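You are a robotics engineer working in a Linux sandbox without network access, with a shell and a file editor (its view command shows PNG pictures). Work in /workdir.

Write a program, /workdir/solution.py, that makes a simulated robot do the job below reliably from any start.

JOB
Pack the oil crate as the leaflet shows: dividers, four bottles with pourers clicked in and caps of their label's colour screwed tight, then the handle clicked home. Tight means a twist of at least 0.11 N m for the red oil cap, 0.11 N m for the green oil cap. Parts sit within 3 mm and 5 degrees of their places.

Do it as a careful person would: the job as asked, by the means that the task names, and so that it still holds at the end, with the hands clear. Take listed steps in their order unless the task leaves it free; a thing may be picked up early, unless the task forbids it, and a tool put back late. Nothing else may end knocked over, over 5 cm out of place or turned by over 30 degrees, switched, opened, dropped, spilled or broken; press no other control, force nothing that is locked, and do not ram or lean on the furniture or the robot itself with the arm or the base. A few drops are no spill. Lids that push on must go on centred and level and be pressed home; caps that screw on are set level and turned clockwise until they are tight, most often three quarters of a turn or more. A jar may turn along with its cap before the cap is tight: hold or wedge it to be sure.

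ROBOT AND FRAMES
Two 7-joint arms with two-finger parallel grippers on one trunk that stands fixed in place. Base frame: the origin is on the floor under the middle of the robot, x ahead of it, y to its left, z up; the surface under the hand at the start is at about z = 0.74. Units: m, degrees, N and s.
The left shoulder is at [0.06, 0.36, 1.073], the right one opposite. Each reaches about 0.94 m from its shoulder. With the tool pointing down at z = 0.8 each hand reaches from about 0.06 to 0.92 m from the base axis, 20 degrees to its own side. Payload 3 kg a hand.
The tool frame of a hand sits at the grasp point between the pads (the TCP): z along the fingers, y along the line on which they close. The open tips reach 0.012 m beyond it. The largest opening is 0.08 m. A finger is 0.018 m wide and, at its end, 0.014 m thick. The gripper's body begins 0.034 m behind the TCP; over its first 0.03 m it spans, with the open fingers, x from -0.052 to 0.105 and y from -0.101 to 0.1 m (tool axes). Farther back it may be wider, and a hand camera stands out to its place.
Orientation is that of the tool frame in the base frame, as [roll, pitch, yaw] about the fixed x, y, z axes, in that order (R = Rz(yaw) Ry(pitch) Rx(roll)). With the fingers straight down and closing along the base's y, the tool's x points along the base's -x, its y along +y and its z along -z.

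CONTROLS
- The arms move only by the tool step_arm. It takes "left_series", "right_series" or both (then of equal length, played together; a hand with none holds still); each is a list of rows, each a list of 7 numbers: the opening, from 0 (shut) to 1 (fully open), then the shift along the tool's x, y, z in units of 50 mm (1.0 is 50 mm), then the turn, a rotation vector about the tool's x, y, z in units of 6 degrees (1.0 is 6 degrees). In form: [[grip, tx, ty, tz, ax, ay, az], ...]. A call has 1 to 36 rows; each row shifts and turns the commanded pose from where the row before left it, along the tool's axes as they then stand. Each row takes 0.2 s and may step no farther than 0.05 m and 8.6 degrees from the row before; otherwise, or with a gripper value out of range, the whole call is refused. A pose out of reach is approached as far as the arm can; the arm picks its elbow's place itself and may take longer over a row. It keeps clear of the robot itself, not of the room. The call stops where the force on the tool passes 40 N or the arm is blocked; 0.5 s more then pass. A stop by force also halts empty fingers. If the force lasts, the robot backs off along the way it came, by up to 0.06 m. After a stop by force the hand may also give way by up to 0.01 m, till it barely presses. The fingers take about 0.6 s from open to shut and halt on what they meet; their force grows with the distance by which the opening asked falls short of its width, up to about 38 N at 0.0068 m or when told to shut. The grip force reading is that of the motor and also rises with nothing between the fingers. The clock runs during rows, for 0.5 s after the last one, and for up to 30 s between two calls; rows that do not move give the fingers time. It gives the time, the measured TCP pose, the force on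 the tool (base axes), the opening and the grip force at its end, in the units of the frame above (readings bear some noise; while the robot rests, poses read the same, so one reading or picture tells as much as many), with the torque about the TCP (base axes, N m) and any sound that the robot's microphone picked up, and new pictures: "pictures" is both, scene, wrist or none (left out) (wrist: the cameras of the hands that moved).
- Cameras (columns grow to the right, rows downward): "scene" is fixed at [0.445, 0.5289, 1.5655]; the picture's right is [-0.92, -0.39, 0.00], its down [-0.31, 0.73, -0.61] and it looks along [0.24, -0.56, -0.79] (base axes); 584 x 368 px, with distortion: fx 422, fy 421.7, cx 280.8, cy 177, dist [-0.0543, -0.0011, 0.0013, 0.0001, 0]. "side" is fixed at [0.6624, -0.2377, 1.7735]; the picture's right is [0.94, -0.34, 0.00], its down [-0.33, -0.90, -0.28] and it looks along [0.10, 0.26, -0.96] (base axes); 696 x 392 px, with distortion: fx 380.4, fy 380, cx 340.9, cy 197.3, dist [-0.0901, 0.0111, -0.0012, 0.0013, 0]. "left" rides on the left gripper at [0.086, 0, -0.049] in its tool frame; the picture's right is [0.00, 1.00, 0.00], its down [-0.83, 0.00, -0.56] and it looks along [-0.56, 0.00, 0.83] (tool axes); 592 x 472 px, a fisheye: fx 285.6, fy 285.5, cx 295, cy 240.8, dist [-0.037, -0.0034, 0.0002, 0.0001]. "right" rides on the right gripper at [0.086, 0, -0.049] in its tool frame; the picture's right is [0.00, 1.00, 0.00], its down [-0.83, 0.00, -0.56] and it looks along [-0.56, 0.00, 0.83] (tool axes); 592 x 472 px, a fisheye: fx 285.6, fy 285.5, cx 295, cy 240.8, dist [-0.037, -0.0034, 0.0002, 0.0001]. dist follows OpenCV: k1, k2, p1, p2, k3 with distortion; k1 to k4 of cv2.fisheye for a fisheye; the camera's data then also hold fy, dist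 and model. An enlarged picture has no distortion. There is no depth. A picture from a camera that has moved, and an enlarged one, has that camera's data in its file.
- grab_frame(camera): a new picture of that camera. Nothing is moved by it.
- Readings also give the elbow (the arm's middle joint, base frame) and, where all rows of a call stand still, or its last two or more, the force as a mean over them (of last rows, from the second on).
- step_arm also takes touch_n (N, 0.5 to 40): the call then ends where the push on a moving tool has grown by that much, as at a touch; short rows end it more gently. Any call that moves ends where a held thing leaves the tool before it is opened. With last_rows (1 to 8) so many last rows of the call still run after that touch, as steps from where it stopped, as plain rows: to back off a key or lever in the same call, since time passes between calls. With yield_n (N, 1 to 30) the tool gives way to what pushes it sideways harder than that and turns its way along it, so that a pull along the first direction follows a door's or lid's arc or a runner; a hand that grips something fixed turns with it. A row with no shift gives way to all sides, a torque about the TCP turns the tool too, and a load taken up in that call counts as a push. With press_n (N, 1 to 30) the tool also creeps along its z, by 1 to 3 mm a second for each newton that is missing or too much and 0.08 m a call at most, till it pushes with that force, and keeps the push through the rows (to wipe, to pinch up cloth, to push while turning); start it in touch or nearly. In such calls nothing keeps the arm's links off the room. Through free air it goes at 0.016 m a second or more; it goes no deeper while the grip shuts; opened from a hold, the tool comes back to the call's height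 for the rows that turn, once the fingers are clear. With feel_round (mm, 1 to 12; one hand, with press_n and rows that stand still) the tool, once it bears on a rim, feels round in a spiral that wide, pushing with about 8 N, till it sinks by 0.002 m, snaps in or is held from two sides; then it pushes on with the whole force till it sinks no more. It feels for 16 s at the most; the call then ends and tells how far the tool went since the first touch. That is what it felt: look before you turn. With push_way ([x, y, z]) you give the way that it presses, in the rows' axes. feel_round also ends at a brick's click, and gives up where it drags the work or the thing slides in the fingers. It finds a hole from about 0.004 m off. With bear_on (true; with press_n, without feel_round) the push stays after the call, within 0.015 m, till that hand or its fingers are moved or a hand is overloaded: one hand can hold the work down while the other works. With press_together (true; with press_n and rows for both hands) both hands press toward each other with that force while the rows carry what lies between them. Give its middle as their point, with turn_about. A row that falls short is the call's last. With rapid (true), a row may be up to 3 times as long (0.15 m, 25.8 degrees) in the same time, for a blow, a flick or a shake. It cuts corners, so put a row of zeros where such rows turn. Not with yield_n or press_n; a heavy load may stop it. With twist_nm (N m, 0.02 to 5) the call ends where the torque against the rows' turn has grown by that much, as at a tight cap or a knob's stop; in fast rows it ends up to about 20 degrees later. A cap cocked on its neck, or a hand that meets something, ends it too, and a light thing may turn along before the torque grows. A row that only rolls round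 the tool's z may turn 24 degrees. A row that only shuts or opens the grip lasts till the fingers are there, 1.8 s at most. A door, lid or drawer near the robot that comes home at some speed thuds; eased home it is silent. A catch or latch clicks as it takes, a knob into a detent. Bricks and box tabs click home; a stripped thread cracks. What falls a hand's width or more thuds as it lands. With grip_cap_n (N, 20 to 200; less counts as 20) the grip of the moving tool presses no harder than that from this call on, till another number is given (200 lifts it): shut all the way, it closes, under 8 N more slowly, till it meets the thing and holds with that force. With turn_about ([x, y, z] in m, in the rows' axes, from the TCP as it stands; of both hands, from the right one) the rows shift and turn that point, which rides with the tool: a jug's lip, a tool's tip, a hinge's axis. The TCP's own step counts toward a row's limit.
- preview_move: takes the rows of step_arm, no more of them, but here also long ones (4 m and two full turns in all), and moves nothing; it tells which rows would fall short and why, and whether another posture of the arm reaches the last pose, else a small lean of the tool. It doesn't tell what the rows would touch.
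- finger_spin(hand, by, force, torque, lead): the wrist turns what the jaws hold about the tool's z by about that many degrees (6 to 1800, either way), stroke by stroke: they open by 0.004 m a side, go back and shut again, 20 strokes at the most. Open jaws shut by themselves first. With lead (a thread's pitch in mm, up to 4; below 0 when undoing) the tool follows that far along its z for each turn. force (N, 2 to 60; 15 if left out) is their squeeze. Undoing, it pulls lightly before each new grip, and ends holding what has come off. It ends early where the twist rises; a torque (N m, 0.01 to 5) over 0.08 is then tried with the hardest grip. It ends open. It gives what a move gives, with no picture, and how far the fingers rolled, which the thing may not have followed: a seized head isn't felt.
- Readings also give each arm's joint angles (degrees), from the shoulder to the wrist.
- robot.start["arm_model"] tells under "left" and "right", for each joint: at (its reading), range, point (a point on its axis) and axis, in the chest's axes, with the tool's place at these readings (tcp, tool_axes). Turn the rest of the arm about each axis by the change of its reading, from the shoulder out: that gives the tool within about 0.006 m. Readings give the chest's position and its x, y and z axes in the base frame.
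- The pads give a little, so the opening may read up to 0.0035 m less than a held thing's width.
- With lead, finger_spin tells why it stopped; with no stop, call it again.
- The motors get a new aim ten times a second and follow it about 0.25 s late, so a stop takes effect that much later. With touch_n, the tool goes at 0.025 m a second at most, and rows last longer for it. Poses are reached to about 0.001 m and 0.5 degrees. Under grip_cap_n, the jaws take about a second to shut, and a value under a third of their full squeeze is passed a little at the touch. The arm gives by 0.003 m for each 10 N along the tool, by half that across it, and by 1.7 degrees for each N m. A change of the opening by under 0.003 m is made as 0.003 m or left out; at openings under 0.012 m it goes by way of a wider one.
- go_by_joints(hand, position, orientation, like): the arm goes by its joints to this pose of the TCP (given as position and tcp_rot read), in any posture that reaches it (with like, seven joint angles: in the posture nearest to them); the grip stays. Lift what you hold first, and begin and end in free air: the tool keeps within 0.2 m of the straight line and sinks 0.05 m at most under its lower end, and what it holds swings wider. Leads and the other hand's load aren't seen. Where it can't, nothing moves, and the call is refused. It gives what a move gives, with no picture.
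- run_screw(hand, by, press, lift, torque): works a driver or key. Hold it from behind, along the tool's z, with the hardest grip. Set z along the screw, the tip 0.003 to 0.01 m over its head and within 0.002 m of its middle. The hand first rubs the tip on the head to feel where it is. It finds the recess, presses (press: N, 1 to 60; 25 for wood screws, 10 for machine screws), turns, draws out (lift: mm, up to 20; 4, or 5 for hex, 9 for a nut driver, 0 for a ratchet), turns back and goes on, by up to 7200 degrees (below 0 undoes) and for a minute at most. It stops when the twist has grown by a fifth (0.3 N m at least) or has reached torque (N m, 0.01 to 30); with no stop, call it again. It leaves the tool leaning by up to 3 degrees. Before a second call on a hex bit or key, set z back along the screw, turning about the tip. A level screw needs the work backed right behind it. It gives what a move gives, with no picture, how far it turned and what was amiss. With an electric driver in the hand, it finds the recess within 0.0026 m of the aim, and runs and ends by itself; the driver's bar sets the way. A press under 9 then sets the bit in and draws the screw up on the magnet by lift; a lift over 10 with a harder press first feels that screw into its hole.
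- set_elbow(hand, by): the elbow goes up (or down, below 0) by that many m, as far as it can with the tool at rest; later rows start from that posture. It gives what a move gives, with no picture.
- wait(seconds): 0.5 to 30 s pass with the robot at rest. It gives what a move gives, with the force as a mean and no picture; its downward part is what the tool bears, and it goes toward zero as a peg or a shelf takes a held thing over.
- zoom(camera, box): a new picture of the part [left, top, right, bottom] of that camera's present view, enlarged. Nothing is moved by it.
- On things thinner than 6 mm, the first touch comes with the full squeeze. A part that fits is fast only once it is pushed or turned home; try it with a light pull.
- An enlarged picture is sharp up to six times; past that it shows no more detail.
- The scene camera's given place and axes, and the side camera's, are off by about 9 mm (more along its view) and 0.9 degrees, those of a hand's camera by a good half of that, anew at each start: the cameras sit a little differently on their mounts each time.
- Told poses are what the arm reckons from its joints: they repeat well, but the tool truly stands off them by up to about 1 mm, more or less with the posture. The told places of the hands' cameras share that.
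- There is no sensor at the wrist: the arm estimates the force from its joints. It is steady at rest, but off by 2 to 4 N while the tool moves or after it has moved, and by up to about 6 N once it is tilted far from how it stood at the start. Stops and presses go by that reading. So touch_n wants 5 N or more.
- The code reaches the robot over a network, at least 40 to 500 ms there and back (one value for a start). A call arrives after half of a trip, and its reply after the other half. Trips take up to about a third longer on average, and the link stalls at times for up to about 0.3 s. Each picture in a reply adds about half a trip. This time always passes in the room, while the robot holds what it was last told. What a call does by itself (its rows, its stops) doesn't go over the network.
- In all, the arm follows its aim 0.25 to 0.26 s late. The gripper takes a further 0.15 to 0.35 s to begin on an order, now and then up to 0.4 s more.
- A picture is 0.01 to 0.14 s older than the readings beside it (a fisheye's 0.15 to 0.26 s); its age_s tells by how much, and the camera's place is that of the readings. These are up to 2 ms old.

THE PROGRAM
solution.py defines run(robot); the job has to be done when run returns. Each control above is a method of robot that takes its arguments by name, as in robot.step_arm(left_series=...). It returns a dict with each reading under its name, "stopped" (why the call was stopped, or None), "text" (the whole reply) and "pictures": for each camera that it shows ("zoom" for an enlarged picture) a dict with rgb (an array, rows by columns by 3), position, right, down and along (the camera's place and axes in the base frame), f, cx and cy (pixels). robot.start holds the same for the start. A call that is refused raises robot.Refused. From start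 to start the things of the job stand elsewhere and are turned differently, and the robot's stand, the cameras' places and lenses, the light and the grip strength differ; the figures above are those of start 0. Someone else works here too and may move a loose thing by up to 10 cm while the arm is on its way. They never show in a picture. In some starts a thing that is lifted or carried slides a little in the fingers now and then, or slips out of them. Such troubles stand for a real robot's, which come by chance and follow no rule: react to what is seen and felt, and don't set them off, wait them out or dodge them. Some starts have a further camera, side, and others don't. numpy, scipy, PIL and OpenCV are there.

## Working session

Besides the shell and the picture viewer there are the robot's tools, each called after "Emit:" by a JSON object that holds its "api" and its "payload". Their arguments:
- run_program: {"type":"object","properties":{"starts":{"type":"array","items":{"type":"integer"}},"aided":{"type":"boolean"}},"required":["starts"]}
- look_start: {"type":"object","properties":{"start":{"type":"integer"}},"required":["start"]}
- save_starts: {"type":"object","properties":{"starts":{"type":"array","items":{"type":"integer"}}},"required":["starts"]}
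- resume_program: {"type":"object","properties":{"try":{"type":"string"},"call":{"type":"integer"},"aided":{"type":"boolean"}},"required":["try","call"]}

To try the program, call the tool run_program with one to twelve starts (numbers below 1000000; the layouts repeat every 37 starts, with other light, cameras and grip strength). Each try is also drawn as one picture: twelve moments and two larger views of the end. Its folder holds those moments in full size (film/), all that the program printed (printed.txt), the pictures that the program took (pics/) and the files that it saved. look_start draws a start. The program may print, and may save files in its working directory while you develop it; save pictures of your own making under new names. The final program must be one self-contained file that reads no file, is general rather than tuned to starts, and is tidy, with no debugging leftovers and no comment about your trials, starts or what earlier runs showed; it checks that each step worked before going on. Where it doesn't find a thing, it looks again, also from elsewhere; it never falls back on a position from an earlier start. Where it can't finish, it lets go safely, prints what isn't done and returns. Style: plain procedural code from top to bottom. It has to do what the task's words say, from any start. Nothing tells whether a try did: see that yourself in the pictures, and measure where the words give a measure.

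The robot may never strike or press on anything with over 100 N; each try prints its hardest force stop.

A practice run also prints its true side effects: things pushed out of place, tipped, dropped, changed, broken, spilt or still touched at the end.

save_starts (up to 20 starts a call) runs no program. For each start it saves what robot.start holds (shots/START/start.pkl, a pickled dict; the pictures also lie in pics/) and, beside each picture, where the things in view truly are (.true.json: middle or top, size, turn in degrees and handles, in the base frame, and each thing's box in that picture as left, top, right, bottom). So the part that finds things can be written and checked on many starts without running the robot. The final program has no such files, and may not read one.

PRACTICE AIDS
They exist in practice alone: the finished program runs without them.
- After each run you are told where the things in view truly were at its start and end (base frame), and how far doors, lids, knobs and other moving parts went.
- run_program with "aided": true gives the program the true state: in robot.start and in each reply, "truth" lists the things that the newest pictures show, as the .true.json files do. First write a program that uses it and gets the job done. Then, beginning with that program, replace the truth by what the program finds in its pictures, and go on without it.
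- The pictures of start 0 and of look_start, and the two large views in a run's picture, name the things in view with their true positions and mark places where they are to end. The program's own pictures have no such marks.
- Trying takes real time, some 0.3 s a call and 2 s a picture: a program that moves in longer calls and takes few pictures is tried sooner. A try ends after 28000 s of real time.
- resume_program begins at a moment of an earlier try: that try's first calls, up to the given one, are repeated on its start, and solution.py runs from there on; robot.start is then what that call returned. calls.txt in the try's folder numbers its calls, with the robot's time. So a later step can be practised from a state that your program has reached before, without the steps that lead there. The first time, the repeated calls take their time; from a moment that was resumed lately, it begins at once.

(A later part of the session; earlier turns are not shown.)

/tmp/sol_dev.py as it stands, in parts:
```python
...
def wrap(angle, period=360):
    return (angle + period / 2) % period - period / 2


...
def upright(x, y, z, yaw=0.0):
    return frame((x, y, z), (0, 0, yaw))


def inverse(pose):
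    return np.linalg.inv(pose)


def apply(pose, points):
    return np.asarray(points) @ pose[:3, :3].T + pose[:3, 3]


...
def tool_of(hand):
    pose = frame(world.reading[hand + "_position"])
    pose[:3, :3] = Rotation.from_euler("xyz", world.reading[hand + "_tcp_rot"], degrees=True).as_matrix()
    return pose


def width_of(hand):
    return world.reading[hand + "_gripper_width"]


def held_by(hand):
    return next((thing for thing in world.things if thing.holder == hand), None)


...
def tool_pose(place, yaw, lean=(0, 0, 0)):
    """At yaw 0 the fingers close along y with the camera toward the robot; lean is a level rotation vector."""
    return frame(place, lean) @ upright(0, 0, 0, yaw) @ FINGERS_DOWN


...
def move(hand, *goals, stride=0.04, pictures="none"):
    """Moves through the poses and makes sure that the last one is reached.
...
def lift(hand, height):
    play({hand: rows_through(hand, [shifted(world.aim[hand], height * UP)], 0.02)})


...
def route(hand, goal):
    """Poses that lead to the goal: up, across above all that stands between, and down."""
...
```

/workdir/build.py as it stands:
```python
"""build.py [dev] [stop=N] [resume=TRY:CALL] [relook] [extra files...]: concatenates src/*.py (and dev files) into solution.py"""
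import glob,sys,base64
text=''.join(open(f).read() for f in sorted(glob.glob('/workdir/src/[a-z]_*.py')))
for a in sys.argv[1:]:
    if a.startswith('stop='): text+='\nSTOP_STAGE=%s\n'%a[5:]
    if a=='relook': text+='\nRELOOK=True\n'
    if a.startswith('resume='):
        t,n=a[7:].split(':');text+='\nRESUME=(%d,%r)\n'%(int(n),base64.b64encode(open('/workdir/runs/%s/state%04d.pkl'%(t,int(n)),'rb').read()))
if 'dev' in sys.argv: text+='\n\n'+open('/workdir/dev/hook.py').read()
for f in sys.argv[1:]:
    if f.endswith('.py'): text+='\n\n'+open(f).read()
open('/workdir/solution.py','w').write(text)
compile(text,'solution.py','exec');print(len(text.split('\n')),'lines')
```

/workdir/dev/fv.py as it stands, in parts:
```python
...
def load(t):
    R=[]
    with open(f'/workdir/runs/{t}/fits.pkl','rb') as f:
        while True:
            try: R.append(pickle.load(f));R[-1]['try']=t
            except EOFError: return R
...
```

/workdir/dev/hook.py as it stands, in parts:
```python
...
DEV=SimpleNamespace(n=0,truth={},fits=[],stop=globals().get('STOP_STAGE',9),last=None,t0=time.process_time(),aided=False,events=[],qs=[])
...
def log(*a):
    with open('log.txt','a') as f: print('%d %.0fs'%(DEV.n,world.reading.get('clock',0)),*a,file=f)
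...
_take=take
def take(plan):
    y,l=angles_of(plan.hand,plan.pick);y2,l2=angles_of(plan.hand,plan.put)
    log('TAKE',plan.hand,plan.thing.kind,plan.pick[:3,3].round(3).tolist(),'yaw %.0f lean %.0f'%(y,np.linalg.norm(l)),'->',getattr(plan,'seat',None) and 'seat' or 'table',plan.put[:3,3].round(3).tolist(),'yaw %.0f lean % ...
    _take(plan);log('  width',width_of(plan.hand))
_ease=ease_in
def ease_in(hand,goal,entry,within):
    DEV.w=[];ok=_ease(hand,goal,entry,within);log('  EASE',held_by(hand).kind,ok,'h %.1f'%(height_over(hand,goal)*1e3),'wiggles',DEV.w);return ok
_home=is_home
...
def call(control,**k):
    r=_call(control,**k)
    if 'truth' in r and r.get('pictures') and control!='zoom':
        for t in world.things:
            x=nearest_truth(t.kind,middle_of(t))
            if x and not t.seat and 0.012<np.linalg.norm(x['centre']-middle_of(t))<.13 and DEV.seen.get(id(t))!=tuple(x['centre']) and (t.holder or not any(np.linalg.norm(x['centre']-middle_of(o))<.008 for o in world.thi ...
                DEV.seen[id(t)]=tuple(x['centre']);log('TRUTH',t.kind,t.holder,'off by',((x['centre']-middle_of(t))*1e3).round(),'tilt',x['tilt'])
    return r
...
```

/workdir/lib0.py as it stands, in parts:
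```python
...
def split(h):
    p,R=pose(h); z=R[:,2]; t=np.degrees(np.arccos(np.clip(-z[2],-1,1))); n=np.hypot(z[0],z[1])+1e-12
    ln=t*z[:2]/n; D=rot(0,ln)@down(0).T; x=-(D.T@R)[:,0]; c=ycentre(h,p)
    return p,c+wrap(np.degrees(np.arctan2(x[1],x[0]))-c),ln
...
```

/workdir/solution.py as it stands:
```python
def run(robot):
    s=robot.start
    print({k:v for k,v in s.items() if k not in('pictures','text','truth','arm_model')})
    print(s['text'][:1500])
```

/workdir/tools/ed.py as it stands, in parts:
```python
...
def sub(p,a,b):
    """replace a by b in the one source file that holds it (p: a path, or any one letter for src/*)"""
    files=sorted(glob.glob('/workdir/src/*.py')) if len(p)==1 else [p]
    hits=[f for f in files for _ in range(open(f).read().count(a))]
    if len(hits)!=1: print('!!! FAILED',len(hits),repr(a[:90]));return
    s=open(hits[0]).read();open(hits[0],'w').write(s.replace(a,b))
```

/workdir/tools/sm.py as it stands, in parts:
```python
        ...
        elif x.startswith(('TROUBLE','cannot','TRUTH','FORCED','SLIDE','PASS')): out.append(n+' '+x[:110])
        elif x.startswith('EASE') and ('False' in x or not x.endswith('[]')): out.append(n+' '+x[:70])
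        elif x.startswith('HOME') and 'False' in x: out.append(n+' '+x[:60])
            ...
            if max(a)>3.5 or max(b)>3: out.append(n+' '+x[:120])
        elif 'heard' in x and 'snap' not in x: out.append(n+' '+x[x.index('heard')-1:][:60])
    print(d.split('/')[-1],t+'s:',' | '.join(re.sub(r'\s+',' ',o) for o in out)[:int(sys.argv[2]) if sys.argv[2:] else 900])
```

```bash
cd /workdir/dev && cat > t40.py <<'E'
from fv import *
out=[]
for d in sorted(sum([glob.glob('/workdir/runs/%s_*'%a) for a in sys.argv[1:]],[])):
    t=d.split('/')[-1]
    try: R=load(t)
    except Exception: continue
    if not R or not R[-1]['truth']: continue
    T=R[-1]['truth'];C=[x for x in T if x['name']=='oil gift crate']
    if not C: continue
    back=inverse(upright(*C[0]['centre'][:2],.74,C[0]['yaw']));s=[]
    for x in T:
        if 'bottle' in x['name']:
            p=apply(back,x['centre'])*1e3
            if abs(p[:2]).max()<40:
                e=abs(p[:2])-27.25;y=wrap(x['yaw']-C[0]['yaw'],180);out.append([*e,y,x['tilt']]);s.append('(%4.1f %4.1f %2.0f %d)'%(*e,y,x['tilt']))
    print(t,*s)
out=np.array(out);print(len(out),out.mean(0),out.std(0),out.min(0),out.max(0),np.sort(np.hypot(out[:,0],out[:,1]))[-10:])
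E
python t40.py 042 031 032 033 034 035 036 037; python - <<'E'
import json
j=json.load(open('/workdir/start0/pics/000_scene.json'));print(j.keys())
import glob
print(glob.glob('/workdir/start0/*'),glob.glob('/workdir/shots/0/*'),glob.glob('/workdir/shots/0/pics/*'))
E
```

```text
031_start13 (-0.5 -0.8  0 0) ( 0.1 -1.5  0 0) (-0.9 -1.4  0 0) (-0.5 -0.8  0 0)
032_start13 (-1.5  0.1  0 0) (-0.7  0.5  0 0) (-1.8 -0.4  0 0) (-0.5 -0.8  0 0)
033_start18 (-0.8 -1.3  2 0) (-0.6 -0.1  0 0) (-0.1 -0.6  0 0) (-2.0 -0.1  0 0)
033_start19 (-1.2  0.7  0 0) (-1.3 -0.1  0 0) (-0.3 -0.2  0 0) (-1.2 -0.3  0 0)
033_start21 (-0.8 -0.7  0 0) (-0.7 -0.8  0 0) (-1.8 -0.9  2 0) (-0.5  0.2  1 0)
033_start22 (-0.2 -1.7  1 0) (-1.2 -2.1  0 0) (-0.9 -0.5  1 0) ( 0.5 -0.6  0 0)
033_start23 (-0.6 -1.6  0 0) (-0.1  0.8  0 0) ( 0.9 -1.5  0 0) (-0.8  0.1  1 0)
033_start24 (-0.5 -0.8  0 0) (-0.8 -0.5  1 0) (-1.9 -0.5  0 0) ( 0.1 -1.0  2 0)
033_start25 (-1.1 -0.6  0 0) (-1.1 -0.2  2 0) (-0.2 -1.1  0 0) (-0.6 -1.1  0 0)
033_start26
033_start27 (-0.3 -1.2  0 0) (-0.2 -0.3  2 0) (-1.3 -1.1  0 0) (-0.1 -1.3  2 0)
033_start5 (-1.7 -0.2  0 0) (-1.1 -1.5  0 0) (-0.8  0.1  0 0) ( 0.1 -0.8  1 0)
035_start25 (-1.7  0.4  0 0) (-0.6 -0.0  0 0) (-0.9 -0.1  1 0) (-1.5 -0.5  0 0)
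035_start26
035_start28 (-1.4 -0.9  2 0) (-0.8 -0.5  0 0) ( 0.5 -0.7  0 0) (-1.8 -0.4  0 0)
035_start29 (-0.8 -0.6  0 0) (-0.5 -1.8  3 0) (-1.8 -0.5  0 0) (-0.6  0.2  2 0)
035_start30 (-0.5 -0.2  2 0) (-0.7  0.4  0 0) (-0.1 -1.5  0 0) (-1.9 -1.5 -1 0)
035_start32 (-1.4 -1.6  1 0) (-0.2  0.2  0 0)
035_start33 (-1.8 -0.7  0 0) ( 0.3 -1.8 -1 0) (-0.7 -0.8  0 0) ( 0.2 -0.7 -1 0)
035_start34 (-0.9 -1.1  1 0) (-0.5 -2.2  0 0) (-0.9 -1.1  0 0) ( 0.8 -1.6  0 0)
035_start35
035_start36 (-1.3 -1.8  0 0) (-0.3  0.4  0 0) (-1.5 -0.3  0 0) (-0.6 -0.6  2 0)
036_start13
036_start14
036_start15
036_start16
036_start19
036_start2
036_start20
036_start3
036_start4
036_start5
036_start7
036_start8
037_start13
042_start52 (-1.5 -0.3  0 0) (-0.6 -0.6  3 0) (-0.6 -0.6  0 0) (-1.5 -0.8  0 0)
042_start53 (-0.2 -0.5  0 0) (-0.5 -0.2  2 0) (-0.4 -1.5  0 0) (-0.5 -0.2  1 0)
042_start54 ( 0.3 -1.2  0 0) (-1.6 -0.6  1 0) ( 0.3 -1.2  0 0) (-0.3 -0.1  0 0)
042_start55 ( 0.1 -0.8  2 0) (-1.5  0.9  0 0) (-0.6 -0.1  0 0) (-1.6 -0.6  0 0)
042_start56 (-0.6 -0.8  1 0) (-1.9 -1.5  0 0) (-0.8  0.4  0 0) (-0.6 -0.8  2 0)
042_start57 (-0.6 -0.2  1 0) (-1.1 -0.9  0 0) (-0.9 -1.1  2 0) (-0.2 -0.6  0 0)
042_start58 (-0.7 -0.3  1 0) (-1.3 -0.6 -1 0) (-1.6 -1.4  0 0) (-1.3 -0.6  0 0)
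042_start59 (-1.1 -1.1  1 0) ( 0.3 -1.1  0 0) ( 0.3 -1.1  2 0) (-0.4 -0.4  0 0)
042_start60 (-0.6 -2.7  0 0) (-1.4 -2.1  1 0) (-0.1 -0.5  0 0) (-0.5 -0.1  1 0)
042_start61 (-0.3 -1.5  1 0) ( 0.2 -1.4  0 0) (-1.4  0.2  2 0) (-0.6 -0.8  0 0)
114 [-0.73  -0.7    0.456  0.   ] [0.649 0.672 0.839 0.   ] [-2.024 -2.705 -1.     0.   ] [0.86 0.86 3.   0.  ] [2.027 2.14  2.14  2.202 2.229 2.396 2.414 2.424 2.539 2.773]
dict_keys(['position', 'right', 'down', 'along', 'f', 'cx', 'cy', 'fy', 'dist', 'model', 'age_s'])
['/workdir/start0/pics'] ['/workdir/shots/0/start.pkl', '/workdir/shots/0/pics'] ['/workdir/shots/0/pics/000_scene.png', '/workdir/shots/0/pics/000_left.json', '/workdir/shots/0/pics/000_left.png', '/workdir/shots/0/pics/000_side.true.json', '/workdir/shots/0/pics/000_scene.json', '/workdir/shots/0/pics/000_scene.true.json', '/workdir/shots/0/pics/000_right.true.json', '/workdir/shots/0/pics/000_right.png', '/workdir/shots/0/pics/000_left.true.json', '/workdir/shots/0/pics/000_side.json', '/workdir/shots/0/pics/000_right.json', '/workdir/shots/0/pics/000_side.png']
```

```bash
cd /workdir && grep -n "HOME.*False" runs/042_start55/log.txt; grep -A22 -B14 "HOME.*False" runs/042_start55/log.txt | cut -c1-330
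```

```text
240:358 917s   HOME red cap False [0.8 0.6 9.3] ([0.695, 0.003], 44.0)
343 888s   HOME green cap True [0.4 0.6 0. ] ([0.695, 0.003], 44.0)
343 888s STATE stage 4 cpu 70
343 888s TAKE right red cap [0.627, -0.086, 0.768] yaw 30 lean 7 -> seat [0.696, 0.041, 0.892] yaw 91 lean 7 cost 5.6
345 894s   locate red cap True q 0.64 n 64 moved [0.5 0.4 0. ] err [1.4 0.5 0. ] yaw 0.0 tilt 0.0/0
347 898s     r  {'touch_n': 8} [0.628, -0.0852, 0.7675] [-180.0, 7.1, -149.8] F [-0.3, 0.7, 2.8] w 0.0485 []
348 900s   width 0.0314
350 905s   locate crate True q 0.84 n 137 moved [ 0.3 -0.1  0.1] err [ 0.8  0.3 -0.2] yaw 0.2 tilt 0.0/0
351 906s   locate crate True q 0.82 n 135 moved [-0.1 -0.5  0.1] err [ 0.6 -0.2 -0.1] yaw 0.3 tilt 0.0/0
352 906s   grip red cap True q 0.62 n 108 wide 0.65 change [-0.3 -0.  -0. ] [-0.6  1.2 -0. ] err [-0.   0.9  0.4] yaw 0.0 tilt 1.4/0
352 906s   locate pourer True q 0.84 n 202 moved [ 0.   0.1 -0. ] err [ 0.5 -0.4  0.4] yaw 0.0 tilt 0.0/0
354 913s     r  {'touch_n': 6} [0.6972, 0.0421, 0.9007] [-179.6, 8.4, -89.3] F [0.7, -0.3, 3.2] w 0.031 ['stopped in row 13 (right hand): TOUCH']
354 913s   EASE red cap True h 9.4 wiggles []
358 917s   locate crate True q 0.86 n 138 moved [-0.  -0.   0.1] err [0.6 0.2 0. ] yaw 0.2 tilt 0.0/0
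358 917s   locate red cap True q 0.63 n 130 moved [ 0.8  0.6 -0.1] err [0.3 0.7 0.3] yaw 0.0 tilt 0.0/0
358 917s   HOME red cap False [0.8 0.6 9.3] ([0.695, 0.003], 44.0)
358 917s STATE stage 4 cpu 74
358 917s TAKE right red cap [0.697, 0.042, 0.9] yaw 91 lean 0 -> seat [0.696, 0.041, 0.891] yaw 91 lean 0 cost 0.8
360 920s   locate red cap True q 0.58 n 66 moved [-0.1  0.1 -0. ] err [0.1 0.8 0.3] yaw 0.0 tilt 0.0/0
363 925s     r  {'touch_n': 8} [0.6971, 0.0421, 0.8996] [180.0, 0.0, -89.3] F [-0.2, 0.9, 1.2] w 0.0482 []
364 926s   width 0.0314
365 928s     r  {'press_n': 5} [0.6977, 0.0413, 0.8998] [-180.0, 0.2, -117.7] F [-0.8, 0.7, 4.2] w 0.0314 []
366 992s     r finger_spin {'hand': 'right', 'by': 930, 'torque': 0.28, 'lead': 3} [0.6958, 0.041, 0.8932] [-179.1, 0.1, -148.9] F [-0.2, 0.6, 2.1] w 0.0485 T [0.07, 0.04, -0.05] ['fingers rolled: 930.0', 'strokes: 7']
370 1006s     r  {'press_n': 20, 'twist_nm': 0.28} [0.6986, 0.042, 0.8919] [180.0, 0.7, -151.3] F [-2.7, -4.9, 19.1] w 0.031 T [0.06, 0.07, -0.06] []
375 1018s     r  {'press_n': 20, 'twist_nm': 0.28} [0.6986, 0.0409, 0.8907] [-179.9, -0.1, -80.2] F [0.6, -1.6, 3.3] w 0.0304 T [0.2, 0.03, -0.22] ['stopped in row 14 (right hand): the torque grew by the amount asked']
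377 1021s     r  {'press_n': 20, 'twist_nm': 0.28} [0.6989, 0.0422, 0.8904] [-179.9, 0.0, -80.9] F [-0.8, -0.8, 2.5] w 0.0304 T [0.11, 0.05, -0.1] ['stopped in row 6 (right hand): the torque grew by the amount asked']
382 1026s   locate crate True q 0.74 n 134 moved [-0.  -0.1  0. ] err [-0.2 -0.1 -0. ] yaw -0.4 tilt 0.0/0
382 1026s   locate red cap True q 0.72 n 134 moved [-0.5  1.  -0.1] err [ 0.2  0.7 -0.1] yaw 0.0 tilt 0.0/0
382 1026s   HOME red cap True [-0.5  1.   0. ] ([0.697, 0.006], 43.0)
382 1026s STATE stage 5 cpu 75
382 1026s TAKE right handle [0.832, -0.289, 0.895] yaw 88 lean 0 -> seat [0.697, 0.006, 0.926] yaw 43 lean 0 cost 0.1
383 1030s   locate handle True q 0.65 n 166 moved [0.2 1.9 0. ] err [0.6 1.6 0. ] yaw 0.5 tilt 0.0/0
387 1035s     r  {'touch_n': 8} [0.8322, -0.2877, 0.8947] [180.0, -0.1, -91.3] F [0.0, 1.2, 3.2] w 0.0284 []
388 1036s   width 0.0125
390 1041s   locate crate True q 0.72 n 223 moved [-0.4  0.6  0. ] err [-0.6  0.5 -0. ] yaw -0.4 tilt 0.0/0
391 1044s   locate crate True q 0.84 n 155 moved [ 0.4 -0.3 -0.2] err [-0.2  0.2 -0.2] yaw -0.4 tilt 0.0/0
392 1044s   grip handle True q 0.54 n 296 wide 0.58 change [ 0.9  0.3 -0.3] [ 0.2  0.3 -0. ] err [ 0.7  0.9 -0.2] yaw 0.2 tilt 0.2/0
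394 1051s     r  {'touch_n': 8} [0.6977, 0.0062, 0.9534] [179.8, 0.0, -137.3] F [-1.3, -0.2, 0.9] w 0.0125 []
```

```bash
cd /workdir && PYTHONPATH=tools python - <<'E'
from ed import sub
sub('h','''def make_way_for(hand):
    for other in world.busy - {hand}:
        move(other, *route(other, tool_pose(HOME[other], 0)))
    world.busy = {hand}
''','''def has_strayed(hand):
    """Tells of an empty arm whether its elbow has wandered far from the usual posture, in which it reads truest."""
    return abs(world.reading[hand + "_joint angles"][2]) > 60 and not held_by(hand)


def send_home(hand):
    move(hand, *route(hand, tool_pose(HOME[hand], 0)))
    if has_strayed(hand):
        with suppress(world.robot.Refused):
            call("go_by_joints", hand=hand, position=list(HOME[hand]), orientation=[180, 0, 180], like=USUAL_POSTURE)


def make_way_for(hand):
    for either in HANDS:
        if has_strayed(either) or either in world.busy - {hand}:
            send_home(either)
    world.busy = {hand}
''')
sub('f','''SIDE = {"left": 1, "right": -1}''','''USUAL_POSTURE = [0, -25, 0, 144, 0, 62, 0]
SIDE = {"left": 1, "right": -1}''')
sub('f','''or control == "finger_spin"):''','''or control != "step_arm"):''')
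sub('a','''from dataclasses import dataclass
''','''from contextlib import suppress
from dataclasses import dataclass
''')
sub('i','''    for hand in HANDS:
        move(hand, *route(hand, tool_pose(HOME[hand], 0)))
''','''    for hand in HANDS:
        send_home(hand)
''')
sub('h','''        lift(hand, max(0, 1.03 - tool_of(hand)[2, 3]))
    world.busy = set(HANDS)
''','''        lift(hand, max(0, 1.03 - tool_of(hand)[2, 3]))
    for hand in filter(has_strayed, HANDS):
        send_home(hand)
    world.busy = set(HANDS)
''')
E
cat tools/ed.py; python - <<'E'
import re
p='/workdir/dev/hook.py';s=open(p).read()
s=s.replace("_take(plan);log('  width',width_of(plan.hand))","_take(plan);log('  width',width_of(plan.hand),'J',plan.hand[0],world.reading[plan.hand+'_joint angles'])")
s=s.replace("'wiggles',DEV.w);return ok","'J',hand[0],world.reading[hand+'_joint angles'],'wiggles',DEV.w);return ok")
open(p,'w').write(s)
p='/workdir/tools/sm.py';s=open(p).read()
s=s.replace("out.append(n+' '+x[:70])","out.append(n+' '+re.sub(r'J . \\[.*?\\]','',x)[:70])")
s=s.replace("        elif 'heard' in x","        elif 'go_by_joints' in x: out.append(n+' J'+x[0])\n        elif 'heard' in x")
open(p,'w').write(s)
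E
python build.py dev
```

```text
import glob
def sub(p,a,b):
    """replace a by b in the one source file that holds it (p: a path, or any one letter for src/*)"""
    files=sorted(glob.glob('/workdir/src/*.py')) if len(p)==1 else [p]
    hits=[f for f in files for _ in range(open(f).read().count(a))]
    if len(hits)!=1: print('!!! FAILED',len(hits),repr(a[:90]));return
    s=open(hits[0]).read();open(hits[0],'w').write(s.replace(a,b))
2374 lines
```

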